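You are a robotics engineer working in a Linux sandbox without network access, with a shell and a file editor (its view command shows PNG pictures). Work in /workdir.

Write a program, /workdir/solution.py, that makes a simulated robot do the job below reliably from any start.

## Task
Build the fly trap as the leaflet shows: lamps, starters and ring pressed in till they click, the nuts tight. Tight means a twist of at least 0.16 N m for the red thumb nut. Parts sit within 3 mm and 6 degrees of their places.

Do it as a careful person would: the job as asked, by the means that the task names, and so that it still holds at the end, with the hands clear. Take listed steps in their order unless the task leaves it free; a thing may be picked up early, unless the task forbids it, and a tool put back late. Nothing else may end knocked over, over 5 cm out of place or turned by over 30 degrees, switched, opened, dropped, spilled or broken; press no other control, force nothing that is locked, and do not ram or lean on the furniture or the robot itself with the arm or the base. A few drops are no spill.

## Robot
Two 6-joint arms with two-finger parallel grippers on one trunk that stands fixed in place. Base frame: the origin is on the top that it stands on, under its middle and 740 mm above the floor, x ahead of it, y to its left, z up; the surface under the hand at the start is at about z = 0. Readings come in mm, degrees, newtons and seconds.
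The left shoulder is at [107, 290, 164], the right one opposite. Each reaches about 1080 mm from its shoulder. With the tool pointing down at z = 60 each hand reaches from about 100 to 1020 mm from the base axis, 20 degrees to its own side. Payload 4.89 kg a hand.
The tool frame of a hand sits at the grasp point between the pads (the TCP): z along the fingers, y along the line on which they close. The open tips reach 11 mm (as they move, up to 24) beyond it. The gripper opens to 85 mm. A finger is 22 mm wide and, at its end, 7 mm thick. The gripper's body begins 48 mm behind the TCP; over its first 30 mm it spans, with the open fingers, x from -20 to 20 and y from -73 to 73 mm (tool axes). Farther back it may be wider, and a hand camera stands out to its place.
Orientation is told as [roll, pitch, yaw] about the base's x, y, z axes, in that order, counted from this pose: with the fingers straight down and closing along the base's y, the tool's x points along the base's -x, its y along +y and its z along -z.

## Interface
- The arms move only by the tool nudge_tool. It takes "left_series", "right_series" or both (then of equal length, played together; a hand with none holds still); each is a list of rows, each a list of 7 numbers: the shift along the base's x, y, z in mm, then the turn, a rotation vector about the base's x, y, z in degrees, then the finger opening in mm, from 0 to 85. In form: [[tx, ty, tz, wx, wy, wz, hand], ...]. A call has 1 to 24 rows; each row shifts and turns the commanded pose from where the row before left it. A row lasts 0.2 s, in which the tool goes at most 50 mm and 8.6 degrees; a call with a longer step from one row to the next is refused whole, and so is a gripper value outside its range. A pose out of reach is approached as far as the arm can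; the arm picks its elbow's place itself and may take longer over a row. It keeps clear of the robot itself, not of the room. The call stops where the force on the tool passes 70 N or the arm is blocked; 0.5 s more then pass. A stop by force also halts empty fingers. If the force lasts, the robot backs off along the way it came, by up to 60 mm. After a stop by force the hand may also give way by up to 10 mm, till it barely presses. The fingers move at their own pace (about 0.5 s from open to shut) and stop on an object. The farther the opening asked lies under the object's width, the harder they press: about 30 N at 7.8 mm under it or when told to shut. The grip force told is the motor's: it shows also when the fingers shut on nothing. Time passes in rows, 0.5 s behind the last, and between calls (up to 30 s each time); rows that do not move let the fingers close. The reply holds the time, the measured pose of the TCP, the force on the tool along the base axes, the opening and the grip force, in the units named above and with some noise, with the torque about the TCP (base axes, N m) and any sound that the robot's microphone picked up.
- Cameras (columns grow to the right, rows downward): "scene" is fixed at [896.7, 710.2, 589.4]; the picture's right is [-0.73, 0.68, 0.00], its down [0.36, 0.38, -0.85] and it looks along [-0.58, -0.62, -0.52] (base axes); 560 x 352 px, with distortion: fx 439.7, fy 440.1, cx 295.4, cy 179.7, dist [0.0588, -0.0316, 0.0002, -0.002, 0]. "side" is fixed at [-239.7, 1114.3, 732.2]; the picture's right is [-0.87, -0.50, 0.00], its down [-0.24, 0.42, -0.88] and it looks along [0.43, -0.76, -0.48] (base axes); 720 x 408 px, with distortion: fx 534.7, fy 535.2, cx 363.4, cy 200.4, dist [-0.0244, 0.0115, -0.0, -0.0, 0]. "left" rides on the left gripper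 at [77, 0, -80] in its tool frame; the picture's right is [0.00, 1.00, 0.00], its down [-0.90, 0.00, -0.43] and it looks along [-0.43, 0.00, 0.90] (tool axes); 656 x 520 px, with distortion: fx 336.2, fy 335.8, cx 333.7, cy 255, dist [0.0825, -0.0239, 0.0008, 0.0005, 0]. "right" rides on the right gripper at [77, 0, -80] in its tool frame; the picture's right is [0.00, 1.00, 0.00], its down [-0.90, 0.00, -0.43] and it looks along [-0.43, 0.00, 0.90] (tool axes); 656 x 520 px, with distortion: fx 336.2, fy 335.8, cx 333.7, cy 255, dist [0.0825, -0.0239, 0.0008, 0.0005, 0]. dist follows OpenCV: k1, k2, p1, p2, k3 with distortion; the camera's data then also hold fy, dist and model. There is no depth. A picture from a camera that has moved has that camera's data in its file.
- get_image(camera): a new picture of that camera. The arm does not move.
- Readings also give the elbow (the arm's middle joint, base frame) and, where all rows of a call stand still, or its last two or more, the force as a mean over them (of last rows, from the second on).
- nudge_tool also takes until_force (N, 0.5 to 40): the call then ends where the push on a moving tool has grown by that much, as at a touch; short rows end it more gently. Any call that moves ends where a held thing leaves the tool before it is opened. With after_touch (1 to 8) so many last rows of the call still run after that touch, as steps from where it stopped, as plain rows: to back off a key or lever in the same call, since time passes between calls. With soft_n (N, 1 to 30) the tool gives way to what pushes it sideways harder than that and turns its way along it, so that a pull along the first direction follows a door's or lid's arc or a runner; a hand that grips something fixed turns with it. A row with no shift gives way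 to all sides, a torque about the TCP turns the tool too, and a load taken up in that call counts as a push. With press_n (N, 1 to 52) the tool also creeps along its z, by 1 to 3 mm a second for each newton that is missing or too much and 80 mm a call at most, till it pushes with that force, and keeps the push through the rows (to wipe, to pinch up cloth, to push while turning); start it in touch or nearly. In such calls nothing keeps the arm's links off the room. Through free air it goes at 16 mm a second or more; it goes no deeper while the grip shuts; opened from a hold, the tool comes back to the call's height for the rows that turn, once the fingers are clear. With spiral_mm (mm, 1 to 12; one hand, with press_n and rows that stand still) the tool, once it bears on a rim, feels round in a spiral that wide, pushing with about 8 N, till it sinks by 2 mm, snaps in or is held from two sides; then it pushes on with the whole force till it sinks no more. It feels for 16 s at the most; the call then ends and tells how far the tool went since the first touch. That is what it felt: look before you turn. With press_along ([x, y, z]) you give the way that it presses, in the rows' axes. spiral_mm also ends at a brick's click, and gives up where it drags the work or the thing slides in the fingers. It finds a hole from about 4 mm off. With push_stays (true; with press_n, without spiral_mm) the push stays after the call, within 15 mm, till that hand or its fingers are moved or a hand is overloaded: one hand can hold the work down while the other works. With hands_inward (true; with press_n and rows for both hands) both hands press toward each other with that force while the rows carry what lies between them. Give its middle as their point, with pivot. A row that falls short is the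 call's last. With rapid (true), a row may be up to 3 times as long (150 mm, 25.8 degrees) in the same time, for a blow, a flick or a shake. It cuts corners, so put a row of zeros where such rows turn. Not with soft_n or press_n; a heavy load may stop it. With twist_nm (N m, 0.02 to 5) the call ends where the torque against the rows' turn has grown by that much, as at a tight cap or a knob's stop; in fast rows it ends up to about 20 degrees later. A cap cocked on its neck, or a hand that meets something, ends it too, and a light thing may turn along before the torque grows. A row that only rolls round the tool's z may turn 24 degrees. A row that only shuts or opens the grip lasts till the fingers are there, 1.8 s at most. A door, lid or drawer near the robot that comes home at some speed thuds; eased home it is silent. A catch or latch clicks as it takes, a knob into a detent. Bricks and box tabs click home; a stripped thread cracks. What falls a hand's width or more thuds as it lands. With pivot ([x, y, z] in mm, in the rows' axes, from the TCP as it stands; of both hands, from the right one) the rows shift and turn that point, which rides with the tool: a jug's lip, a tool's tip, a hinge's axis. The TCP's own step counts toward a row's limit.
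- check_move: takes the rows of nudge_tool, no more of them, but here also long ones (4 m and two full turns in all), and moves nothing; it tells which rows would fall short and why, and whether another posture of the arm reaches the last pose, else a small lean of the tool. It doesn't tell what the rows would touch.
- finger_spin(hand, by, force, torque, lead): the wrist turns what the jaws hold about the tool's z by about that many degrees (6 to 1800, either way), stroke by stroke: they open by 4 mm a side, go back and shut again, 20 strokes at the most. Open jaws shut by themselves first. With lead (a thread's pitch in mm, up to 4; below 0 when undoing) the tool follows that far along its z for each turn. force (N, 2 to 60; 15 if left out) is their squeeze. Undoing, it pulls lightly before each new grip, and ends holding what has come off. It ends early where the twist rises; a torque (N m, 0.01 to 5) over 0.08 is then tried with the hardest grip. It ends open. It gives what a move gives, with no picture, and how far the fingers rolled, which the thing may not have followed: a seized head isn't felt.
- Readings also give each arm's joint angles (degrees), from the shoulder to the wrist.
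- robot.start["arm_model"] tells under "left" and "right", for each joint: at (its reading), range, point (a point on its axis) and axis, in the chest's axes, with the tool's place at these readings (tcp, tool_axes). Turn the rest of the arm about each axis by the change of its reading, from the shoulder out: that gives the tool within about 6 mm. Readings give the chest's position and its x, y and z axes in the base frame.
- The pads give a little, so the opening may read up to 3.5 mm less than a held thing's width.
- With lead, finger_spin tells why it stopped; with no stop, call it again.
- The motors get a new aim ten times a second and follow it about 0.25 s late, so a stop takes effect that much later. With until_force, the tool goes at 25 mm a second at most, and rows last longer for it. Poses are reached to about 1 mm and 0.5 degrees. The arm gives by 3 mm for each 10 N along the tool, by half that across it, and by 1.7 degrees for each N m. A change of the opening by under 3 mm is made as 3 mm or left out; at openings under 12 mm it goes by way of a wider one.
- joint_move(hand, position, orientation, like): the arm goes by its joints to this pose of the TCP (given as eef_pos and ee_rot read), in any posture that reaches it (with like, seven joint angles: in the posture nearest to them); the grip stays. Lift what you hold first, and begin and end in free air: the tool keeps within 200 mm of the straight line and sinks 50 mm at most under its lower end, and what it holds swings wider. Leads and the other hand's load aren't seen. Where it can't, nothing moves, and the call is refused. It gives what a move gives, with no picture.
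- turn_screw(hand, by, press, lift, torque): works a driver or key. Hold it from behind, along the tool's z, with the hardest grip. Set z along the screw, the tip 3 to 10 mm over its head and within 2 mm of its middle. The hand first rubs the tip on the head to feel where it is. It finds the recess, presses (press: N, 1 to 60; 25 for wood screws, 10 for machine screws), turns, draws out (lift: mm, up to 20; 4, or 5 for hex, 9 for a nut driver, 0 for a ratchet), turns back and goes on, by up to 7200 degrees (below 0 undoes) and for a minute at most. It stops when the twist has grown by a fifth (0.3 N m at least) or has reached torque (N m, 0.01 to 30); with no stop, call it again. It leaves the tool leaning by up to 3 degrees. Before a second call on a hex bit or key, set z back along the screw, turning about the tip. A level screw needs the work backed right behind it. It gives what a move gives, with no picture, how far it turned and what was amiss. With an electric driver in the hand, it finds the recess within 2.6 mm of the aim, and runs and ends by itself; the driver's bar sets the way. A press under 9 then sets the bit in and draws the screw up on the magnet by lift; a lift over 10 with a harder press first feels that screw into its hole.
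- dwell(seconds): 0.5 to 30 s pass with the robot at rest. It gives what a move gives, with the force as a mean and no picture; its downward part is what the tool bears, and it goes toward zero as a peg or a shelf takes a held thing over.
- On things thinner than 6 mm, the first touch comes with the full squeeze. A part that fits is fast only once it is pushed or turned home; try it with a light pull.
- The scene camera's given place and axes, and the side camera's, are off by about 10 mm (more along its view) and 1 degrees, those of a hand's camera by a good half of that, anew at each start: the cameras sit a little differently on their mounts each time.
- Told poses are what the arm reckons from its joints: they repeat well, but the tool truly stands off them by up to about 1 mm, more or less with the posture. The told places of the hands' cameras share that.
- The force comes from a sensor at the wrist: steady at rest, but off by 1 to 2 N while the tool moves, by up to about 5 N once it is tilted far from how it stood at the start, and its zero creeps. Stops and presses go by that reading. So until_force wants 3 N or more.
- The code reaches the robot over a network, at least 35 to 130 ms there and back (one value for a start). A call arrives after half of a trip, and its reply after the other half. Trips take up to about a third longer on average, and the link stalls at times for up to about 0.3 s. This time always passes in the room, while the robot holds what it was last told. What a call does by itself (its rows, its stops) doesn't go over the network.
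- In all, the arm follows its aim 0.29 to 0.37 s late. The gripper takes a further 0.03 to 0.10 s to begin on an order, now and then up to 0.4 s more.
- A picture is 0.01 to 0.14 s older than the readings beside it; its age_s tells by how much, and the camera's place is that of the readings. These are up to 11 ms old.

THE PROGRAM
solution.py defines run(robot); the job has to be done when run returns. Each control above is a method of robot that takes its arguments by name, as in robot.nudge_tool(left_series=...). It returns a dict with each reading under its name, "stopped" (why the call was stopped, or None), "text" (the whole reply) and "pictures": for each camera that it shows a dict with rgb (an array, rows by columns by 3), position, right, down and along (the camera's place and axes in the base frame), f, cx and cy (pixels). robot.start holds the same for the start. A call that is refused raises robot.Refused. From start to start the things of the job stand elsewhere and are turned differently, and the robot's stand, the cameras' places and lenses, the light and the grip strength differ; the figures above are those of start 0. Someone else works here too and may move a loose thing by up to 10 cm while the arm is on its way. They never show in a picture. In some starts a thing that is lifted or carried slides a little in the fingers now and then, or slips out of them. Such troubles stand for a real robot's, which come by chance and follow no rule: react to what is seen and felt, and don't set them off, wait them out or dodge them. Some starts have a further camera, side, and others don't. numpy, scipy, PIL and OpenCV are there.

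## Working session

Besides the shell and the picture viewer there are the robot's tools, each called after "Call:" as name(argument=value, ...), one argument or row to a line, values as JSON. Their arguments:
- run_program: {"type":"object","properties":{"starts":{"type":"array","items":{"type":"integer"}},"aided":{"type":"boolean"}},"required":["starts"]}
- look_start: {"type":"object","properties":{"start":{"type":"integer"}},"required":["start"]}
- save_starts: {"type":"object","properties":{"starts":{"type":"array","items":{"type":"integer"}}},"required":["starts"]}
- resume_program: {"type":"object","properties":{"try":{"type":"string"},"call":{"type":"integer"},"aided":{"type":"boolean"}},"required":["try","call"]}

Start 0 reads:
time: 0.0
left_eef_pos: [446.4, 416.3, 301.0]
left_ee_rot: [0.0, 0.0, 0.0]
left_ft_force: [0.0, 0.0, 0.0]
left_wrist_torque: [0.0, 0.0, 0.0]
left_opening: 85.3
left_gripper_force: 0.0
left_joint angles: [-19.8, -17.6, 0.0, 111.4, 93.8, 90.0, -19.8]
left_elbow: [-59.1, 370.1, 569.0]
right_eef_pos: [474.6, 17.1, 259.6]
right_ee_rot: [0.0, -0.1, 0.0]
right_ft_force: [0.0, 0.0, 0.0]
right_wrist_torque: [0.0, 0.0, 0.0]
right_opening: 85.3
right_gripper_force: 0.0
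right_joint angles: [33.7, 13.9, 0.0, 87.1, 101.1, 90.0, 33.7]
right_elbow: [140.9, -357.1, 576.9]
chest position: [0.1, 0.0, 164.0]
chest axes: [[1.0, -0.0002, 0.0], [0.0002, 1.0, 0.0], [0.0, 0.0, 1.0]]
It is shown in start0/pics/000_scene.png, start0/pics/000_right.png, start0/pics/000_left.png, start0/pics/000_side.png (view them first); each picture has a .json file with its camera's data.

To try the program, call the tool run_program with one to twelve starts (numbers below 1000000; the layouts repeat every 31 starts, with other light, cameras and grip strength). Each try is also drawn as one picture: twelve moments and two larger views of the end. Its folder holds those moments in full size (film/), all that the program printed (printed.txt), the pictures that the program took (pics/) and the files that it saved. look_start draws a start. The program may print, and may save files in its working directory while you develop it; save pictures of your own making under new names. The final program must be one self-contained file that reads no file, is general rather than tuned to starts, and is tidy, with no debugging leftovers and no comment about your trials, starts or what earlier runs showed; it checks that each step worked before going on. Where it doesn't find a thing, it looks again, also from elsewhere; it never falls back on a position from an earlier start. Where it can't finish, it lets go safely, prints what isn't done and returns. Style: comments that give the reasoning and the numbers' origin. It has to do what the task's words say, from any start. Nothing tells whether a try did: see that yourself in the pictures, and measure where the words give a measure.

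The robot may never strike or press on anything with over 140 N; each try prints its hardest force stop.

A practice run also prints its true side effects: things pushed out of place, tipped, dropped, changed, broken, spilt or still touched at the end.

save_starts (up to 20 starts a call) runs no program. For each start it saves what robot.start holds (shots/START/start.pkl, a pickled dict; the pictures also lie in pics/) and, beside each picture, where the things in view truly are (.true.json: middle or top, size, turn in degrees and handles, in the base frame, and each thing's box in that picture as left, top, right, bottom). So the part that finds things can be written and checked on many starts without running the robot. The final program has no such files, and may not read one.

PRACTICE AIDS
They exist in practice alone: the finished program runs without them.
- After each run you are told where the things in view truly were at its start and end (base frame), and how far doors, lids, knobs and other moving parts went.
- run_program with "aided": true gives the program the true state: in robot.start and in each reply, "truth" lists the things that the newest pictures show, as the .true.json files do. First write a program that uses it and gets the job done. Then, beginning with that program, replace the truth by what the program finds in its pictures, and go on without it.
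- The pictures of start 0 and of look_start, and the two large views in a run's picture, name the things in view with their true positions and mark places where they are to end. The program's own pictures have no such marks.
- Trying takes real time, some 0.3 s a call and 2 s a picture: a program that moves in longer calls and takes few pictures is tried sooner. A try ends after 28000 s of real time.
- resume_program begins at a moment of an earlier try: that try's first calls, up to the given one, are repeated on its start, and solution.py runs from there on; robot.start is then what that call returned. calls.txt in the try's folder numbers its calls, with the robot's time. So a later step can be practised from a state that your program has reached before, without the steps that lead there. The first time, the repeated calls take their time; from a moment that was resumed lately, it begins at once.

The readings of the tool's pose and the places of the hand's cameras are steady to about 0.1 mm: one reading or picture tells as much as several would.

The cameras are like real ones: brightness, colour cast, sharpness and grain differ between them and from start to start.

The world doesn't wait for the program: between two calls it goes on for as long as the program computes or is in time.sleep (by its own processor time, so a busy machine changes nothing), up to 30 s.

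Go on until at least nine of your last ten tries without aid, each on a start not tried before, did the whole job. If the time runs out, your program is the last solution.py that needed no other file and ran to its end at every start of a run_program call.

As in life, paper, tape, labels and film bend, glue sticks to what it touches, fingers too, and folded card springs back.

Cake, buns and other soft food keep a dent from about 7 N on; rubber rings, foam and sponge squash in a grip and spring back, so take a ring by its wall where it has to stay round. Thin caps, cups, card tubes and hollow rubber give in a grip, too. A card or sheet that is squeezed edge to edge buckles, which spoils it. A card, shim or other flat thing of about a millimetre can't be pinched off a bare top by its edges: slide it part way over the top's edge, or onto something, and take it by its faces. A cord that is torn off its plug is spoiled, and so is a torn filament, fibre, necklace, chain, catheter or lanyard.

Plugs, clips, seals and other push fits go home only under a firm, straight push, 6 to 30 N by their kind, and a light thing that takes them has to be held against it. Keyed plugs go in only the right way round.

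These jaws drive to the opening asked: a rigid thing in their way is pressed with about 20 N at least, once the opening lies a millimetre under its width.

```bash
cd /workdir; ls -laR . | head -60; nproc; free -g; python3 -c "import cv2, numpy, scipy; print(cv2.__version__, numpy.__version__, scipy.__version__)"
```

```text
.:
total 16
drwxr-xr-x  4 agent agent 4096 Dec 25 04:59 .
drwxr-xr-x 22 root  root  4096 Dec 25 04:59 ..
drwxr-xr-x  2 agent agent 4096 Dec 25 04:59 pics
drwxr-xr-x  3 agent agent 4096 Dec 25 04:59 start0

./pics:
total 8
drwxr-xr-x 2 agent agent 4096 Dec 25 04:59 .
drwxr-xr-x 4 agent agent 4096 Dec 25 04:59 ..

./start0:
total 12
drwxr-xr-x 3 agent agent 4096 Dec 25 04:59 .
drwxr-xr-x 4 agent agent 4096 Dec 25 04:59 ..
drwxr-xr-x 2 agent agent 4096 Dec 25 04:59 pics

./start0/pics:
total 1492
drwxr-xr-x 2 agent agent   4096 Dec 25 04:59 .
drwxr-xr-x 3 agent agent   4096 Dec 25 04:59 ..
-rw-r--r-- 1 agent agent    270 Jan  1  1970 000_left.json
-rw-r--r-- 1 agent agent 388979 Jan  1  1970 000_left.png
-rw-r--r-- 1 agent agent    267 Jan  1  1970 000_right.json
-rw-r--r-- 1 agent agent 463729 Jan  1  1970 000_right.png
-rw-r--r-- 1 agent agent    271 Jan  1  1970 000_scene.json
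-rw-r--r-- 1 agent agent 283409 Jan  1  1970 000_scene.png
-rw-r--r-- 1 agent agent    269 Jan  1  1970 000_side.json
-rw-r--r-- 1 agent agent 356637 Jan  1  1970 000_side.png
2
               total        used        free      shared  buff/cache   available
Mem:               3           0           3           0           0           3
Swap:              0           0           0
4.12.0 2.3.5 1.16.1
```

View /workdir/start0/pics/000_scene.png

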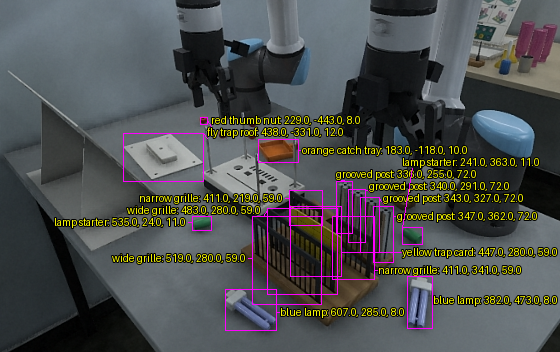

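View /workdir/start0/pics/000_right.png

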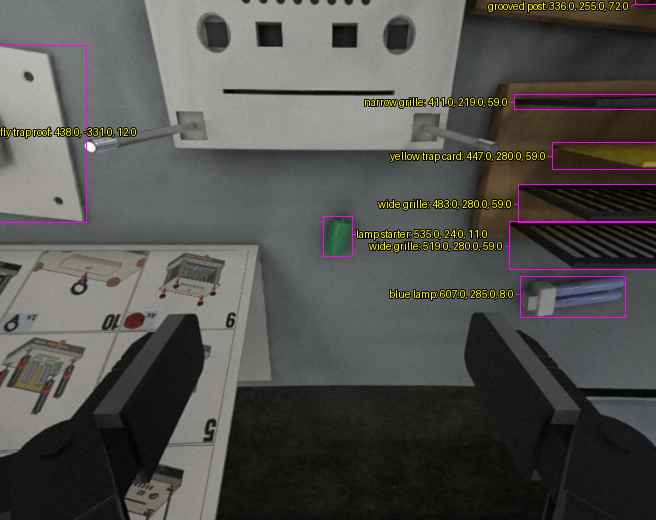

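View /workdir/start0/pics/000_left.png

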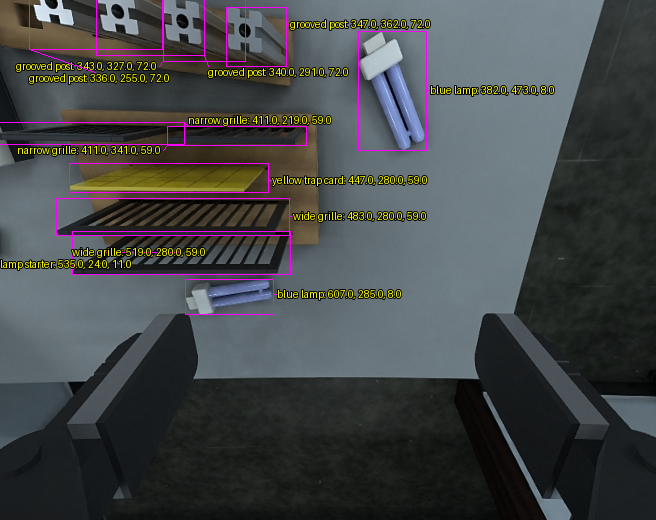

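View /workdir/start0/pics/000_side.png

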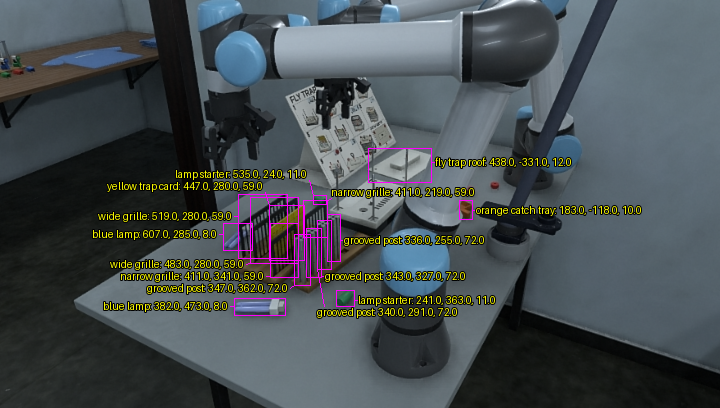

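Call:
save_starts(
  starts=[0,1,2,3,4,5,6,7,8,9,10,11,12,13,14,15],
)

```text
shots/0: start.pkl, pics/000_scene.true.json, pics/000_right.true.json, pics/000_left.true.json, pics/000_side.true.json
shots/1: start.pkl, pics/000_scene.true.json, pics/000_right.true.json, pics/000_left.true.json, pics/000_side.true.json
shots/2: start.pkl, pics/000_scene.true.json, pics/000_right.true.json, pics/000_left.true.json, pics/000_side.true.json
shots/3: start.pkl, pics/000_scene.true.json, pics/000_right.true.json, pics/000_left.true.json, pics/000_side.true.json
shots/4: start.pkl, pics/000_scene.true.json, pics/000_right.true.json, pics/000_left.true.json, pics/000_side.true.json
shots/5: start.pkl, pics/000_scene.true.json, pics/000_right.true.json, pics/000_left.true.json, pics/000_side.true.json
shots/6: start.pkl, pics/000_scene.true.json, pics/000_right.true.json, pics/000_left.true.json, pics/000_side.true.json
shots/7: start.pkl, pics/000_scene.true.json, pics/000_right.true.json, pics/000_left.true.json, pics/000_side.true.json
shots/8: start.pkl, pics/000_scene.true.json, pics/000_right.true.json, pics/000_left.true.json, pics/000_side.true.json
shots/9: start.pkl, pics/000_scene.true.json, pics/000_right.true.json, pics/000_left.true.json, pics/000_side.true.json
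shots/10: start.pkl, pics/000_scene.true.json, pics/000_right.true.json, pics/000_left.true.json, pics/000_side.true.json
shots/11: start.pkl, pics/000_scene.true.json, pics/000_right.true.json, pics/000_left.true.json, pics/000_side.true.json
shots/12: start.pkl, pics/000_scene.true.json, pics/000_right.true.json, pics/000_left.true.json, pics/000_side.true.json
shots/13: start.pkl, pics/000_scene.true.json, pics/000_right.true.json, pics/000_left.true.json, pics/000_side.true.json
shots/14: start.pkl, pics/000_scene.true.json, pics/000_right.true.json, pics/000_left.true.json, pics/000_side.true.json
shots/15: start.pkl, pics/000_scene.true.json, pics/000_right.true.json, pics/000_left.true.json, pics/000_side.true.json
```

```bash
cd /workdir; cat start0/pics/*.json; ls -R shots | head -40; pip list 2>/dev/null | head -50
```

```text
{"position": [368.4, 416.8, 381.6], "right": [-0.0009, 1.0, 0.0011], "down": [0.9027, 0.0003, 0.4303], "along": [0.4303, 0.0014, -0.9027], "f": 336.2, "cx": 333.7, "cy": 255.0, "fy": 335.8, "dist": [0.0825, -0.0239, 0.0008, 0.0005, 0], "model": "radial", "age_s": 0.042}{"position": [397.7, 16.7, 338.8], "right": [-0.0012, 1.0, 0.0013], "down": [0.9019, 0.0004, 0.432], "along": [0.432, 0.0018, -0.9019], "f": 336.2, "cx": 333.7, "cy": 255.0, "fy": 335.8, "dist": [0.0825, -0.0239, 0.0008, 0.0005, 0], "model": "radial", "age_s": 0.042}{"position": [896.7, 710.2, 589.4], "right": [-0.7313, 0.6821, 0.0], "down": [0.357, 0.3828, -0.852], "along": [-0.5811, -0.6231, -0.5235], "f": 439.7, "cx": 295.4, "cy": 179.7, "fy": 440.1, "dist": [0.0588, -0.0316, 0.0002, -0.002, 0], "model": "radial", "age_s": 0.079}{"position": [-239.7, 1114.3, 732.2], "right": [-0.8685, -0.4956, 0.0], "down": [-0.2399, 0.4205, -0.875], "along": [0.4337, -0.76, -0.4841],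 "f": 534.7, "cx": 363.4, "cy": 200.4, "fy": 535.2, "dist": [-0.0244, 0.0115, -0.0, -0.0, 0], "model": "radial", "age_s": 0.066}shots:
0
1
10
11
12
13
14
15
2
3
4
5
6
7
8
9

shots/0:
pics
start.pkl

shots/0/pics:
000_left.json
000_left.png
000_left.true.json
000_right.json
000_right.png
000_right.true.json
000_scene.json
000_scene.png
000_scene.true.json
000_side.json
000_side.png
000_side.true.json

shots/1:
pics
start.pkl
```

```bash
cd /workdir; cat shots/0/pics/000_scene.true.json; echo; python3 -c "
import pickle
d=pickle.load(open('shots/0/start.pkl','rb'))
for k,v in d.items():
    if k=='pictures':
        for c,p in v.items(): print(c,{a:(b.shape if hasattr(b,'shape') and b.ndim>1 else b) for a,b in p.items()})
    else: print(k,v)
"; which gcc g++ cc; python3 --version; python3 -c "import matplotlib" ; python3 -c "import torch"; python3 -c "import sklearn"; python3 -c "import numba"
```

```text
{"time_s": 0.0, "things": [{"name": "wide grille", "centre": [483.0, 280.0, 59.0], "size": [172.0, 4.0, 106.0], "yaw": -90.0, "tilt": 0, "foot_top_z": [6.0, 112.0], "box": [267, 208, 337, 294]}, {"name": "narrow grille", "centre": [411.0, 341.0, 59.0], "size": [92.0, 4.0, 106.0], "yaw": -90.0, "tilt": 0, "foot_top_z": [6.0, 112.0], "box": [332, 216, 374, 279]}, {"name": "wide grille", "centre": [519.0, 280.0, 59.0], "size": [172.0, 4.0, 106.0], "yaw": -90.0, "tilt": 0, "foot_top_z": [6.0, 112.0], "box": [252, 216, 321, 304]}, {"name": "narrow grille", "centre": [411.0, 219.0, 59.0], "size": [92.0, 4.0, 106.0], "yaw": -90.0, "tilt": 0, "foot_top_z": [6.0, 112.0], "box": [289, 190, 322, 225]}, {"name": "yellow trap card", "centre": [447.0, 280.0, 59.0], "size": [130.0, 3.0, 105.0], "yaw": -90.0, "tilt": 0, "foot_top_z": [6.0, 111.0], "box": [290, 206, 341, 276]}, {"name":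 "grooved post", "centre": [347.0, 362.0, 72.0], "size": [20.0, 20.0, 112.0], "yaw": -96.0, "tilt": 0, "foot_top_z": [16.0, 128.0], "box": [373, 206, 393, 262]}, {"name": "grooved post", "centre": [343.0, 327.0, 72.0], "size": [20.0, 20.0, 112.0], "yaw": -96.0, "tilt": 0, "foot_top_z": [16.0, 128.0], "box": [360, 197, 379, 252]}, {"name": "grooved post", "centre": [340.0, 291.0, 72.0], "size": [20.0, 20.0, 112.0], "yaw": -96.0, "tilt": 0, "foot_top_z": [16.0, 128.0], "box": [348, 189, 365, 242]}, {"name": "grooved post", "centre": [336.0, 255.0, 72.0], "size": [20.0, 20.0, 112.0], "yaw": -96.0, "tilt": 0, "foot_top_z": [16.0, 128.0], "box": [336, 181, 352, 233]}, {"name": "fly trap roof", "centre": [438.0, -331.0, 12.0], "size": [224.0, 144.0, 23.0], "yaw": -97.0, "tilt": 0, "foot_top_z": [0.0, 23.0], "box": [123, 133, 203, 181]}, {"name": "orange catch tray", "centre": [183.0, -118.0, 10.0], "size": [90.0, 106.0, 20.0], "yaw": -110.0, "tilt": 0, "foot_top_z": [0.0, 20.0], "box": [258, 139, 298, 162]}, {"name": "blue lamp", "centre": [382.0, 473.0, 8.0], "size": [36.0, 19.0, 102.0], "yaw": 118.0, "tilt": 93, "foot_top_z": [-4.0, 20.0], "box": [407, 276, 432, 328]}, {"name": "lamp starter", "centre": [241.0, 363.0, 11.0], "size": [21.0, 21.0, 36.0], "yaw": -93.0, "tilt": 90, "foot_top_z": [0.0, 21.0], "box": [402, 227, 422, 244]}, {"name": "blue lamp", "centre": [607.0, 285.0, 8.0], "size": [36.0, 19.0, 102.0], "yaw": -172.0, "tilt": 93, "foot_top_z": [-4.0, 20.0], "box": [225, 289, 276, 330]}, {"name": "lamp starter", "centre": [535.0, 24.0, 11.0], "size": [21.0, 21.0, 36.0], "yaw": 163.0, "tilt": 90, "foot_top_z": [0.0, 21.0], "box": [192, 216, 211, 230]}, {"name": "red thumb nut", "centre": [229.0, -443.0, 8.0], "size": [24.0, 24.0, 15.0], "yaw": -57.0, "tilt": 0, "foot_top_z":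 [0.0, 15.0], "box": [200, 117, 207, 124]}]}
stopped None
text time: 0.0
left_eef_pos: [446.4, 416.3, 301.0]
left_ee_rot: [0.0, 0.0, 0.0]
left_ft_force: [0.0, 0.0, 0.0]
left_wrist_torque: [0.0, 0.0, 0.0]
left_opening: 85.3
left_gripper_force: 0.0
left_joint angles: [-19.8, -17.6, 0.0, 111.4, 93.8, 90.0, -19.8]
left_elbow: [-59.1, 370.1, 569.0]
right_eef_pos: [474.6, 17.1, 259.6]
right_ee_rot: [0.0, -0.1, 0.0]
right_ft_force: [0.0, 0.0, 0.0]
right_wrist_torque: [0.0, 0.0, 0.0]
right_opening: 85.3
right_gripper_force: 0.0
right_joint angles: [33.7, 13.9, 0.0, 87.1, 101.1, 90.0, 33.7]
right_elbow: [140.9, -357.1, 576.9]
chest position: [0.1, 0.0, 164.0]
chest axes: [[1.0, -0.0002, 0.0], [0.0002, 1.0, 0.0], [0.0, 0.0, 1.0]]
time 0.0
left_eef_pos [446.4, 416.3, 301.0]
left_ee_rot [0.0, 0.0, 0.0]
left_ft_force [0.0, 0.0, 0.0]
left_wrist_torque [0.0, 0.0, 0.0]
left_opening 85.3
left_gripper_force 0.0
left_joint angles [-19.8, -17.6, 0.0, 111.4, 93.8, 90.0, -19.8]
left_elbow [-59.1, 370.1, 569.0]
right_eef_pos [474.6, 17.1, 259.6]
right_ee_rot [0.0, -0.1, 0.0]
right_ft_force [0.0, 0.0, 0.0]
right_wrist_torque [0.0, 0.0, 0.0]
right_opening 85.3
right_gripper_force 0.0
right_joint angles [33.7, 13.9, 0.0, 87.1, 101.1, 90.0, 33.7]
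right_elbow [140.9, -357.1, 576.9]
chest position [0.1, 0.0, 164.0]
chest axes [[1.0, -0.0002, 0.0], [0.0002, 1.0, 0.0], [0.0, 0.0, 1.0]]
scene {'position': array([896.7, 710.2, 589.4]), 'right': array([-0.7313,  0.6821,  0.    ]), 'down': array([ 0.357 ,  0.3828, -0.852 ]), 'along': array([-0.5811, -0.6231, -0.5235]), 'f': 439.7, 'cx': 295.4, 'cy': 179.7, 'fy': 440.1, 'dist': array([ 0.0588, -0.0316,  0.0002, -0.002 ,  0.    ]), 'model': 'radial', 'age_s': 0.079, 'rgb': (352, 560, 3)}
right {'position': array([397.7,  16.7, 338.8]), 'right': array([-0.0012,  1.    ,  0.0013]), 'down': array([9.019e-01, 4.000e-04, 4.320e-01]), 'along': array([ 0.432 ,  0.0018, -0.9019]), 'f': 336.2, 'cx': 333.7, 'cy': 255.0, 'fy': 335.8, 'dist': array([ 0.0825, -0.0239,  0.0008,  0.0005,  0.    ]), 'model': 'radial', 'age_s': 0.042, 'rgb': (520, 656, 3)}
left {'position': array([368.4, 416.8, 381.6]), 'right': array([-9.0e-04,  1.0e+00,  1.1e-03]), 'down': array([9.027e-01, 3.000e-04, 4.303e-01]), 'along': array([ 0.4303,  0.0014, -0.9027]), 'f': 336.2, 'cx': 333.7, 'cy': 255.0, 'fy': 335.8, 'dist': array([ 0.0825, -0.0239,  0.0008,  0.0005,  0.    ]), 'model': 'radial', 'age_s': 0.042, 'rgb': (520, 656, 3)}
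side {'position': array([-239.7, 1114.3,  732.2]), 'right': array([-0.8685, -0.4956,  0.    ]), 'down': array([-0.2399,  0.4205, -0.875 ]), 'along': array([ 0.4337, -0.76  , -0.4841]), 'f': 534.7, 'cx': 363.4, 'cy': 200.4, 'fy': 535.2, 'dist': array([-0.0244,  0.0115, -0.    , -0.    ,  0.    ]), 'model': 'radial', 'age_s': 0.066, 'rgb': (408, 720, 3)}
arm_model {'left': {'at': [-19.75, -17.6, 0.0, 111.39, 93.76, 90.02, -19.75], 'range': [[-170.0, 170.0], [-95.0, 112.0], [0.0, 0.0], [2.0, 164.0], [-66.0, 273.0], [-170.0, 170.0], [-175.0, 175.0]], 'point': [[60.0, 420.0, 0.0], [106.6, 290.1, 0.0], [106.6, 290.1, 0.0], [-58.6, 370.0, 405.1], [309.5, 502.2, 379.3], [352.5, 382.6, 379.3], [446.5, 416.4, 279.2]], 'axis': [[0.0, 0.0, -1.0], [-0.3379, 0.9412, 0.0], [0.0, 0.0, 0.0], [-0.3379, 0.9412, 0.0], [0.3379, -0.9412, 0.0], [0.9412, 0.3379, -0.0005], [0.0006, -0.0002, 1.0]], 'slides': [False, False, False, False, False, False, False], 'tcp': [446.4, 416.5, 137.2], 'tool_axes': [[-1.0, 0.0, 0.0006], [0.0, 1.0, 0.0002], [-0.0006, 0.0002, -1.0]]}, 'right': {'at': [33.68, 13.93, 0.0, 87.1, 101.11, 90.02, 33.67], 'range': [[-170.0, 170.0], [-95.0, 112.0], [0.0, 0.0], [2.0, 164.0], [-66.0, 273.0], [-170.0, 170.0], [-175.0, 175.0]], 'point': [[60.0, -420.0, 0.0], [-16.5, -305.2, 0.0], [-16.5, -305.2, 0.0], [141.3, -357.4, 412.5], [461.4, -144.0, 337.5], [391.0, -38.4, 337.5], [474.4, 17.1, 237.7]], 'axis': [[0.0, 0.0, 1.0], [-0.5546, 0.8321, 0.0], [0.0, 0.0, 0.0], [-0.5546, 0.8321, 0.0], [0.5546, -0.8321, 0.0], [-0.8321, -0.5546, -0.0014], [0.0014, 0.0004, -1.0]], 'slides': [False, False, False, False, False, False, False], 'tcp': [474.6, 17.2, 95.6], 'tool_axes': [[-1.0, -0.0001, -0.0014], [-0.0001, 1.0, 0.0004], [0.0014, 0.0004, -1.0]]}}
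Python 3.13.15which: no gcc in (/usr/local/sbin:/usr/local/bin:/usr/sbin:/usr/bin:/sbin:/bin)
which: no g++ in (/usr/local/sbin:/usr/local/bin:/usr/sbin:/usr/bin:/sbin:/bin)
which: no cc in (/usr/local/sbin:/usr/local/bin:/usr/sbin:/usr/bin:/sbin:/bin)
Traceback (most recent call last):
  File "<string>", line 1, in <module>
    import matplotlib
ModuleNotFoundError: No module named 'matplotlib'
Traceback (most recent call last):
  File "<string>", line 1, in <module>
    import torch
ModuleNotFoundError: No module named 'torch'
Traceback (most recent call last):
  File "<string>", line 1, in <module>
    import sklearn
ModuleNotFoundError: No module named 'sklearn'
Traceback (most recent call last):
  File "<string>", line 1, in <module>
    import numba
ModuleNotFoundError: No module named 'numba'
```

```bash
cd /workdir; mkdir -p tmp; python3 -c "
from PIL import Image
W,H=640,400
for nm,rng in (('a',range(0,8)),('b',range(8,16))):
    M=Image.new('RGB',(W*3,H*3))
    for k,i in enumerate(rng):
        im=Image.open(f'shots/{i}/pics/000_scene.png'); print(i,im.size)
        M.paste(im,((k%3)*W,(k//3)*H))
    M.save(f'tmp/scenes_{nm}.png')
"
```

```text
0 (560, 352)
1 (560, 352)
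2 (560, 352)
3 (560, 352)
4 (560, 352)
5 (560, 352)
6 (560, 352)
7 (560, 352)
8 (560, 352)
9 (560, 352)
10 (560, 352)
11 (560, 352)
12 (560, 352)
13 (560, 352)
14 (560, 352)
15 (560, 352)
```

View /workdir/tmp/scenes_a.png

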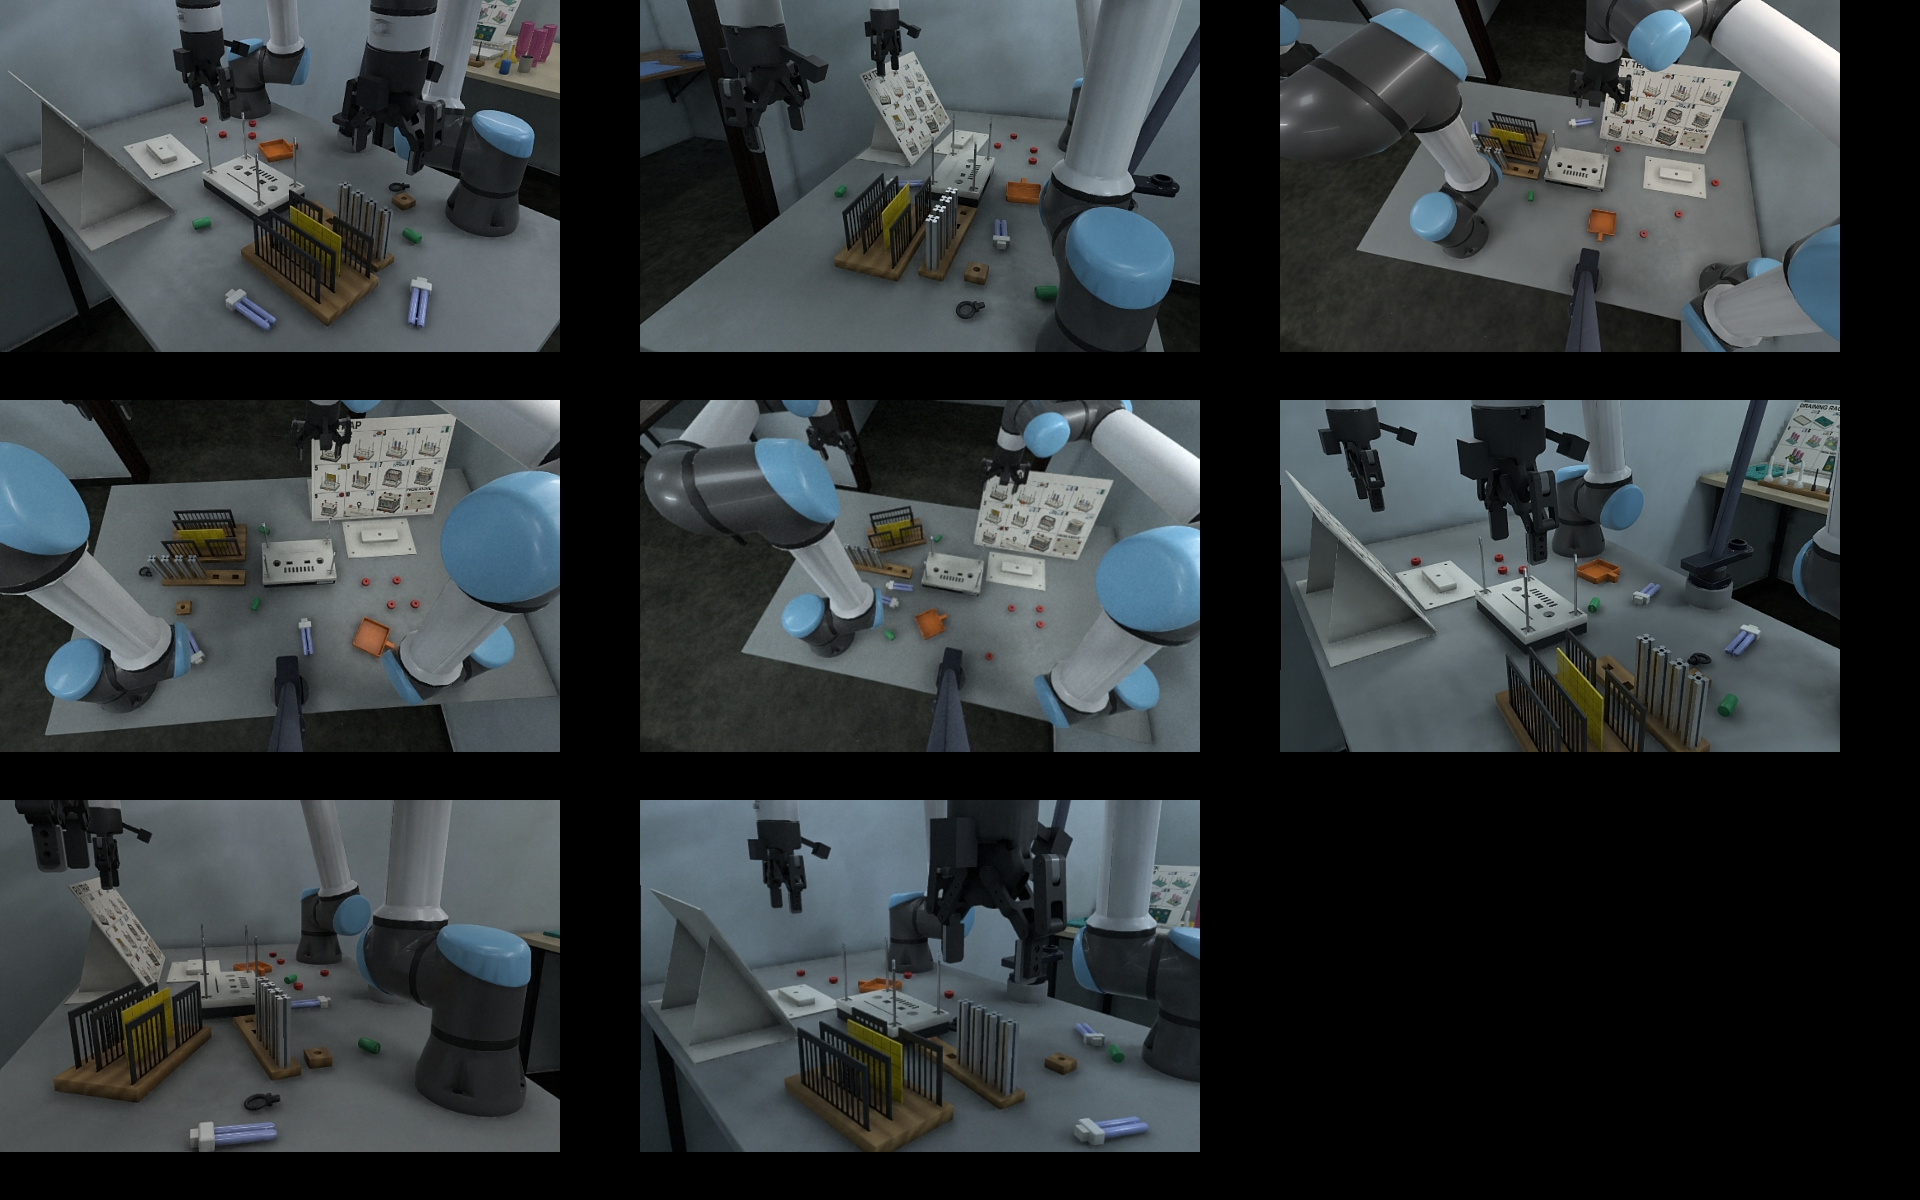

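```bash
cd /workdir; cat > tmp/summ.py <<'E'
import json,glob,pickle,sys
for i in map(int,sys.argv[1:]):
    d=pickle.load(open(f'shots/{i}/start.pkl','rb'))
    T={}
    for f in glob.glob(f'shots/{i}/pics/*.true.json'):
        for t in json.load(open(f))['things']:
            T[(t['name'],tuple(t['centre']))]=t
    print('==',i,list(d['pictures']),d['left_eef_pos'],d['left_ee_rot'],d['right_eef_pos'],d['right_ee_rot'],d['chest position'], d['pictures']['scene']['position'])
    print('   '+' | '.join(f"{k[0].split()[-1] if 'grille' not in k[0] else k[0][0]+'G'} {int(k[1][0])},{int(k[1][1])},{int(k[1][2])} y{int(t['yaw'])}"+(f" t{t['tilt']}" if t['tilt'] not in(0,90,93) else '') for k,t in sorted(T.items())))
E
python3 tmp/summ.py 0 1 2 3 4 5 6 7 8 9 10 11 12 13 14 15
```

```text
== 0 ['scene', 'right', 'left', 'side'] [446.4, 416.3, 301.0] [0.0, 0.0, 0.0] [474.6, 17.1, 259.6] [0.0, -0.1, 0.0] [0.1, 0.0, 164.0] [896.7 710.2 589.4]
   lamp 382,473,8 y118 | lamp 607,285,8 y-172 | roof 438,-331,12 y-97 | post 336,255,72 y-96 | post 340,291,72 y-96 | post 343,327,72 y-96 | post 347,362,72 y-96 | starter 241,363,11 y-93 | starter 535,24,11 y163 | nG 411,219,59 y-90 | nG 411,341,59 y-90 | tray 183,-118,10 y-110 | nut 229,-443,8 y-57 | wG 483,280,59 y-90 | wG 519,280,59 y-90 | card 447,280,59 y-90
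== 1 ['scene', 'right', 'left', 'side'] [549.0, 404.2, 297.0] [0.0, 0.0, 0.0] [618.4, -138.1, 282.1] [0.0, 0.0, 0.0] [0.1, 0.1, 164.1] [165.7 828.3 498.3]
   lamp 232,153,8 y10 | lamp 521,9,8 y-64 | roof 449,-337,12 y-94 | post 332,206,72 y-92 | post 333,242,72 y-92 | post 335,278,72 y-92 | post 336,314,72 y-92 | starter 127,305,11 y23 | starter 665,101,11 y-82 | nG 404,176,59 y-90 | nG 405,298,59 y-90 | tray 207,-54,10 y8 | nut 203,-248,8 y140 | wG 477,237,59 y-90 | wG 513,237,59 y-90 | card 441,237,59 y-90
== 2 ['scene', 'right', 'left', 'side'] [310.5, 783.0, 315.0] [0.0, 0.0, 0.0] [385.1, 48.2, 350.8] [0.0, 0.0, -0.1] [0.1, -0.0, 164.1] [-90.1  14.4 831.9]
   lamp 479,551,8 y115 | lamp 611,130,8 y24 | roof 425,-267,12 y-90 | post 332,368,72 y-90 | post 332,404,72 y-90 | post 332,440,72 y-90 | post 332,476,72 y-90 | starter 237,245,11 y-168 | starter 307,573,11 y-154 | nG 393,314,59 y-92 | nG 396,436,59 y-92 | tray 177,-25,10 y-89 | nut 422,-411,8 y178 | wG 467,373,59 y-92 | wG 503,372,59 y-92 | card 431,374,59 y-92
== 3 ['scene', 'right', 'left', 'side'] [628.7, 392.0, 353.8] [0.0, 0.0, 0.0] [549.1, -114.5, 283.6] [0.1, -0.1, 0.0] [-0.0, 0.0, 164.1] [-92.3  -4.2 828.9]
   lamp 137,261,8 y119 | lamp 145,-57,8 y-87 | roof 465,-325,12 y-90 | post 351,243,72 y-94 | post 353,279,72 y-94 | post 355,315,72 y-94 | post 358,351,72 y-94 | starter 251,85,11 y-21 | starter 515,54,11 y58 | nG 419,173,59 y-91 | nG 421,295,59 y-91 | tray 124,-250,10 y-30 | nut 223,-316,8 y148 | wG 492,232,59 y-91 | wG 528,232,59 y-91 | card 456,233,59 y-91
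== 4 ['scene', 'right', 'left', 'side'] [587.6, 501.4, 302.2] [0.0, 0.0, 0.0] [558.3, -53.6, 292.5] [0.1, 0.0, 0.0] [-0.0, 0.1, 164.0] [-89.5  15.4 832.6]
   lamp 220,278,8 y171 | lamp 286,244,8 y5 | roof 452,-193,12 y-90 | post 353,339,72 y-90 | post 353,375,72 y-90 | post 353,411,72 y-90 | post 353,447,72 y-90 | starter 97,224,11 y-124 | starter 544,144,11 y-29 | nG 446,354,59 y-63 | nG 501,245,59 y-63 | tray 172,87,10 y37 | nut 282,-183,8 y106 | wG 538,331,59 y-63 | wG 570,348,59 y-63 | card 506,315,59 y-63
== 5 ['scene', 'right', 'left', 'side'] [542.2, 143.6, 308.1] [0.0, 0.0, 0.0] [608.9, -278.0, 270.1] [0.0, 0.0, 0.0] [0.0, 0.1, 164.1] [777.5 611.4 512. ]
   lamp 86,161,8 y105 | lamp 101,-90,8 y-66 | roof 465,-425,12 y-90 | post 362,184,72 y-94 | post 365,220,72 y-94 | post 368,256,72 y-94 | post 370,292,72 y-94 | starter 236,-110,11 y40 | starter 258,266,11 y-161 | nG 433,116,59 y-97 | nG 447,237,59 y-97 | tray 122,-235,10 y-172 | nut 285,-467,8 y-13 | wG 511,168,59 y-97 | wG 547,164,59 y-97 | card 476,173,59 y-97
== 6 ['scene', 'right', 'left', 'side'] [553.6, 456.2, 328.9] [0.0, 0.0, 0.0] [617.0, -131.1, 268.8] [0.0, 0.0, 0.0] [-0.2, -0.0, 164.0] [434.1 966.2 332.6]
   lamp 204,24,8 y86 | lamp 407,472,8 y-89 | roof 454,-349,12 y-91 | post 318,322,72 y-81 | post 324,286,72 y-81 | post 329,251,72 y-81 | post 335,215,72 y-81 | starter 155,270,11 y117 | starter 204,-176,11 y-136 | nG 461,194,59 y-117 | nG 516,303,59 y-117 | tray 285,-304,10 y-160 | nut 201,-487,8 y133 | wG 553,216,59 y-117 | wG 585,200,59 y-117 | card 521,232,59 y-117
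== 7 ['scene', 'right', 'left', 'side'] [597.3, 446.5, 273.4] [0.0, 0.0, 0.0] [538.0, -159.0, 255.8] [0.0, 0.0, 0.1] [0.1, -0.1, 164.0] [903.6 748.4 375.1]
   lamp 99,245,8 y-38 | lamp 361,455,8 y-110 | roof 465,-325,12 y-90 | post 398,205,72 y-96 | post 402,241,72 y-96 | post 406,277,72 y-96 | post 410,312,72 y-96 | starter 147,332,11 y-134 | starter 189,70,11 y-78 | nG 522,244,59 y-86 | nG 531,122,59 y-86 | tray 262,-287,10 y27 | nut 322,-412,8 y70 | wG 598,189,59 y-86 | wG 634,191,59 y-86 | card 562,186,59 y-86
== 8 ['scene', 'right', 'left', 'side'] [419.4, 433.0, 345.5] [0.0, 0.0, 0.0] [560.0, -22.7, 257.9] [0.1, -0.1, 0.0] [0.1, -0.0, 164.0] [871.4 816.7 447.2]
   lamp 209,65,8 y149 | lamp 359,184,8 y-98 | roof 399,-225,12 y-82 | post 346,456,72 y-87 | post 348,420,72 y-87 | post 349,384,72 y-87 | post 351,348,72 y-87 | starter 124,143,11 y32 | starter 280,259,11 y-145 | nG 466,381,59 y-83 | nG 480,260,59 y-83 | tray 160,-74,10 y-174 | nut 247,-237,8 y86 | wG 544,329,59 y-83 | wG 580,333,59 y-83 | card 509,325,59 y-83
== 9 ['scene', 'right', 'left', 'side'] [582.3, 249.8, 338.5] [0.0, 0.0, 0.0] [594.0, -261.2, 257.6] [0.0, 0.1, 0.0] [-0.1, 0.1, 164.1] [956.7 501.7 548.4]
   lamp 267,-64,8 y159 | lamp 268,57,8 y-19 | roof 465,-375,12 y-90 | post 352,204,72 y-95 | post 355,240,72 y-95 | post 358,276,72 y-95 | post 362,311,72 y-95 | starter 126,132,11 y-48 | starter 503,-26,11 y2 | nG 418,115,59 y-90 | nG 418,237,59 y-90 | tray 240,-356,10 y-87 | nut 296,-266,8 y52 | wG 490,176,59 y-90 | wG 526,176,59 y-90 | card 454,176,59 y-90
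== 10 ['scene', 'right', 'left', 'side'] [562.1, 207.4, 325.9] [0.0, 0.0, 0.0] [536.8, -163.2, 260.1] [0.0, 0.0, 0.0] [0.1, 0.1, 164.2] [-92.5 -12.7 829.6]
   lamp 180,62,8 y6 | lamp 632,142,8 y-161 | roof 452,-377,12 y-86 | post 335,232,72 y-90 | post 335,268,72 y-90 | post 335,304,72 y-90 | post 335,340,72 y-90 | starter 231,-20,11 y91 | starter 564,165,11 y-69 | nG 392,164,59 y-91 | nG 394,286,59 y-91 | tray 100,-129,10 y-136 | nut 219,-69,8 y-68 | wG 465,223,59 y-91 | wG 501,222,59 y-91 | card 429,224,59 y-91
== 11 ['scene', 'right', 'left', 'side'] [538.1, 336.5, 359.1] [0.0, 0.0, 0.0] [557.2, -64.0, 287.9] [0.1, 0.0, 0.0] [-0.0, 0.1, 163.9] [882.4 608.3 582.8]
   lamp 197,12,8 y175 | lamp 397,411,8 y-82 | roof 434,-295,12 y-91 | post 329,329,72 y-89 | post 330,257,72 y-89 | post 330,293,72 y-89 | post 331,221,72 y-89 | starter 58,165,11 y-144 | starter 156,371,11 y80 | nG 410,182,59 y-105 | nG 443,299,59 y-105 | tray 416,-548,10 y70 | nut 190,-530,8 y-31 | wG 496,221,59 y-105 | wG 531,212,59 y-105 | card 461,231,59 y-105
== 12 ['scene', 'right', 'left', 'side'] [557.9, 451.4, 299.7] [0.1, 0.0, 0.1] [560.9, -12.7, 303.5] [0.0, -0.1, 0.0] [-0.1, -0.2, 164.1] [1114.7  373.1  533.3]
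   lamp 118,191,8 y-83 | lamp 325,475,8 y145 | roof 395,-277,12 y-74 | post 327,274,72 y-94 | post 330,309,72 y-94 | post 333,345,72 y-94 | post 335,381,72 y-94 | starter 167,267,11 y-36 | starter 493,491,11 y67 | nG 404,208,59 y-92 | nG 407,330,59 y-92 | tray 173,-57,10 y-63 | nut 247,-285,8 y70 | wG 477,267,59 y-92 | wG 513,266,59 y-92 | card 441,268,59 y-92
== 13 ['scene', 'right', 'left', 'side'] [536.3, 497.3, 331.0] [0.0, 0.0, 0.0] [555.1, -86.5, 326.8] [0.0, 0.0, 0.0] [0.1, -0.1, 164.1] [994.4 590.  591.4]
   lamp 169,-23,8 y-97 | lamp 171,94,8 y137 | roof 411,-261,12 y-89 | post 272,286,72 y-90 | post 272,322,72 y-90 | post 272,358,72 y-90 | post 272,394,72 y-90 | starter 18,175,11 y-93 | starter 519,243,11 y-33 | nG 346,314,59 y-85 | nG 356,192,59 y-85 | tray 52,-292,10 y82 | nut 219,-98,8 y13 | wG 423,259,59 y-85 | wG 459,262,59 y-85 | card 387,256,59 y-85
== 14 ['scene', 'right', 'left', 'side'] [578.1, 497.8, 331.6] [0.0, 0.0, -0.1] [558.4, -51.1, 291.3] [0.1, 0.0, 0.0] [-0.1, -0.0, 163.9] [570.5 931.9 493.9]
   lamp 263,277,8 y166 | lamp 505,45,8 y-150 | roof 465,-225,12 y-90 | post 357,350,72 y-92 | post 359,386,72 y-92 | post 360,422,72 y-92 | post 362,458,72 y-92 | starter 177,22,11 y121 | starter 608,72,11 y-73 | nG 449,359,59 y-71 | nG 489,244,59 y-71 | tray 257,-243,10 y91 | nut 146,-191,8 y-117 | wG 537,325,59 y-71 | wG 571,337,59 y-71 | card 503,313,59 y-71
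== 15 ['scene', 'right', 'left', 'side'] [433.3, 356.3, 365.1] [0.1, 0.1, 0.0] [559.6, -34.4, 260.6] [0.1, 0.0, -0.1] [-0.0, 0.2, 164.0] [ 515.3 1014.2  484.2]
   lamp 266,561,8 y126 | lamp 551,59,8 y-129 | roof 451,-205,12 y-90 | post 354,462,72 y-76 | post 363,427,72 y-76 | post 372,392,72 y-76 | post 381,357,72 y-76 | starter 248,28,11 y84 | starter 252,321,11 y59 | nG 481,193,59 y-93 | nG 488,315,59 y-93 | tray 202,180,10 y106 | nut 138,-328,8 y140 | wG 556,250,59 y-93 | wG 592,248,59 y-93 | card 520,252,59 y-93
```

```bash
cd /workdir; mkdir -p dev; cat > dev/lib0.py <<'E'
import numpy as np, cv2, math, pickle
from scipy.spatial.transform import Rotation as Rot
R0 = np.diag([-1., 1., -1.])
def rpy(r, p, y): return Rot.from_euler('xyz', [r, p, y], degrees=True).as_matrix() @ R0
class Bot:
    def __init__(s, robot):
        s.r = robot; s.last = robot.start; s.open = {h: robot.start[h+'_opening'] for h in ('left','right')}
        for h in s.open: s.open[h]=min(85,s.open[h])
        s.n=0
    def pose(s, h):
        return np.array(s.last[h+'_eef_pos'], float), rpy(*s.last[h+'_ee_rot'])
    def rows(s, h, p, R, g=None, step=45, rs=8):
        p0, Ra = s.pose(h)
        d = np.array(p, float)-p0
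        w = Rot.from_matrix(R@Ra.T).as_rotvec(degrees=True)
        n = max(1, math.ceil(np.linalg.norm(d)/step), math.ceil(np.linalg.norm(w)/rs))
        if g is not None: s.open[h]=g
        return [list(d/n)+list(w/n)+[s.open[h]] for _ in range(n)]
    def nudge(s, h, rows, **kw):
        while rows:
            s.last = s.r.nudge_tool(**{h+'_series': [[float(v) for v in r] for r in rows[:24]]}, **kw); rows = rows[24:]
            if s.last['stopped']: print('STOP', s.last['stopped']); break
        return s.last
    def go(s, h, p, R, g=None, step=45, rs=8, **kw):
        return s.nudge(h, s.rows(h, p, R, g, step, rs), **kw)
    def look(s, h, name):
        r = s.r.get_image(camera=h); pic = r['pictures'][h]
        cv2.imwrite(f'{name}.png', pic['rgb'][..., ::-1])
        pickle.dump({k:v for k,v in r.items()}, open(f'{name}.pkl','wb'))
        return pic
    def cam_at(s, h, target, dist, pitch, yaw):
        R = rpy(0, pitch, yaw)
        al = R@np.array([-0.43,0,0.903]); c = np.array(target)-al*dist
        return c - R@np.array([77,0,-80.]), R
E
cat dev/lib0.py > solution.py; cat >> solution.py <<'E'
def run(robot):
    b = Bot(robot)
    print([k for k in robot.start])
    print(robot.start.get('truth'))
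    h='right'
    r=b.go(h,[430,-100,330],rpy(0,0,0))
    print(r['text']); print(list(r), list(r['pictures']))
    r=b.go(h,[430,-280,330],rpy(0,-25,0))
    b.look(h,'L0')
    print(b.last['text'])
    r=robot.get_image(camera='scene'); print(r['text'])
E
```

```text
(no output)
```

Call:
run_program(
  starts=[0],
  aided=true,
)

```text
start 0: the program ran to its end; ended at 4 s after 4 calls; force stops 0; side effects: none; picture: runs/002_start0/film.png
truly, at the start (base frame, mm): wide grille middle [483.0, 280.0, 59.0], turned -90.0 degrees; narrow grille middle [411.0, 341.0, 59.0], turned -90.0 degrees; wide grille middle [519.0, 280.0, 59.0], turned -90.0 degrees; narrow grille middle [411.0, 219.0, 59.0], turned -90.0 degrees; yellow trap card middle [447.0, 280.0, 59.0], turned -90.0 degrees; grooved post middle [347.0, 362.0, 72.0], turned -96.0 degrees; grooved post middle [343.0, 327.0, 72.0], turned -96.0 degrees; grooved post middle [340.0, 291.0, 72.0], turned -96.0 degrees; grooved post middle [336.0, 255.0, 72.0], turned -96.0 degrees; fly trap roof middle [438.0, -331.0, 12.0], turned -97.0 degrees; orange catch tray middle [183.0, -118.0, 10.0], turned -110.0 degrees; blue lamp middle [382.0, 473.0, 8.0], turned 118.0 degrees; lamp starter middle [241.0, 363.0, 11.0], turned -93.0 degrees; blue lamp middle [607.0, 285.0, 8.0], turned -172.0 degrees; lamp starter middle [535.0, 24.0, 11.0], turned 163.0 degrees; red thumb nut middle [229.0, -443.0, 8.0], turned -57.0 degrees
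truly, at the end (base frame, mm): wide grille middle [483.0, 280.0, 59.0], turned -90.0 degrees; narrow grille middle [411.0, 341.0, 59.0], turned -90.0 degrees; wide grille middle [519.0, 280.0, 59.0], turned -90.0 degrees; narrow grille middle [411.0, 219.0, 59.0], turned -90.0 degrees; yellow trap card middle [447.0, 280.0, 59.0], turned -90.0 degrees; grooved post middle [347.0, 362.0, 72.0], turned -96.0 degrees; grooved post middle [343.0, 327.0, 72.0], turned -96.0 degrees; grooved post middle [340.0, 291.0, 72.0], turned -96.0 degrees; grooved post middle [336.0, 255.0, 72.0], turned -96.0 degrees; fly trap roof middle [438.0, -331.0, 12.0], turned -97.0 degrees; orange catch tray middle [183.0, -118.0, 10.0], turned -110.0 degrees; blue lamp middle [382.0, 473.0, 8.0], turned 118.0 degrees; lamp starter middle [241.0, 363.0, 11.0], turned -93.0 degrees; blue lamp middle [607.0, 285.0, 8.0], turned -172.0 degrees; lamp starter middle [535.0, 24.0, 11.0], turned 163.0 degrees; red thumb nut middle [229.0, -443.0, 8.0], turned -57.0 degrees
op_z': [-4.0, 20.0]}, {'name': 'lamp starter', 'centre': [241.0, 363.0, 11.0], 'size': [21.0, 21.0, 36.0], 'yaw': -93.0, 'tilt': 90, 'foot_top_z': [0.0, 21.0]}, {'name': 'blue lamp', 'centre': [607.0, 285.0, 8.0], 'size': [36.0, 19.0, 102.0], 'yaw': -172.0, 'tilt': 93, 'foot_top_z': [-4.0, 20.0]}, {'name': 'lamp starter', 'centre': [535.0, 24.0, 11.0], 'size': [21.0, 21.0, 36.0], 'yaw': 163.0, 'tilt': 90, 'foot_top_z': [0.0, 21.0]}, {'name': 'red thumb nut', 'centre': [229.0, -443.0, 8.0], 'size': [24.0, 24.0, 15.0], 'yaw': -57.0, 'tilt': 0, 'foot_top_z': [0.0, 15.0]}]
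time: 1.5
left_eef_pos: [446.4, 416.0, 301.0]
left_ee_rot: [0.0, 0.0, 0.0]
left_ft_force: [-0.1, -0.2, -0.4]
left_wrist_torque: [0.03, -0.01, 0.0]
left_opening: 85.3
left_gripper_force: 0.0
left_joint angles: [-19.7, -17.6, 0.0, 111.4, 93.8, 90.0, -19.7]
left_elbow: [-58.0, 370.0, 569.1]
right_eef_pos: [429.4, -99.8, 330.2]
right_ee_rot: [0.2, -0.2, 0.0]
right_ft_force: [0.8, 0.1, -0.2]
right_wrist_torque: [-0.02, 0.13, 0.0]
right_opening: 85.3
right_gripper_force: 0.0
right_joint angles: [24.9, -3.1, 0.0, 95.5, 92.7, 89.9, 24.9]
right_elbow: [36.0, -423.1, 588.0]
right joints allow a turn about the tool's z of: [150.0, -200.0]
chest position: [0.1, 0.0, 164.0]
chest axes: [[1.0, -0.0001, 0.0], [0.0001, 1.0, 0.0], [0.0, 0.0, 1.0]]
['stopped', 'text', 'time', 'left_eef_pos', 'left_ee_rot', 'left_ft_force', 'left_wrist_torque', 'left_opening', 'left_gripper_force', 'left_joint angles', 'left_elbow', 'right_eef_pos', 'right_ee_rot', 'right_ft_force', 'right_wrist_torque', 'right_opening', 'right_gripper_force', 'right_joint angles', 'right_elbow', "right joints allow a turn about the tool's z of", 'chest position', 'chest axes', 'truth', 'pictures'] []
time: 3.4
left_eef_pos: [446.5, 416.1, 301.0]
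left_ee_rot: [0.0, 0.0, 0.0]
left_ft_force: [0.0, -0.2, -0.3]
left_wrist_torque: [0.03, 0.01, -0.01]
left_opening: 85.3
left_gripper_force: 0.0
left_joint angles: [-19.7, -17.6, 0.0, 111.4, 93.8, 90.0, -19.7]
left_elbow: [-58.0, 370.0, 569.1]
right_eef_pos: [430.0, -279.8, 330.1]
right_ee_rot: [-0.2, -24.8, 0.0]
right_ft_force: [0.2, 0.6, -1.4]
right_wrist_torque: [-0.05, -0.02, -0.01]
right_opening: 85.3
right_gripper_force: 0.1
right_joint angles: [1.5, -29.6, 0.0, 123.3, 118.5, 90.8, 1.4]
right_elbow: [-150.0, -418.7, 533.8]
right joints allow a turn about the tool's z of: [170.0, -170.0]
chest position: [0.1, 0.0, 164.0]
chest axes: [[1.0, -0.0001, 0.0], [0.0001, 1.0, 0.0], [0.0, 0.0, 1.0]]
taken
```

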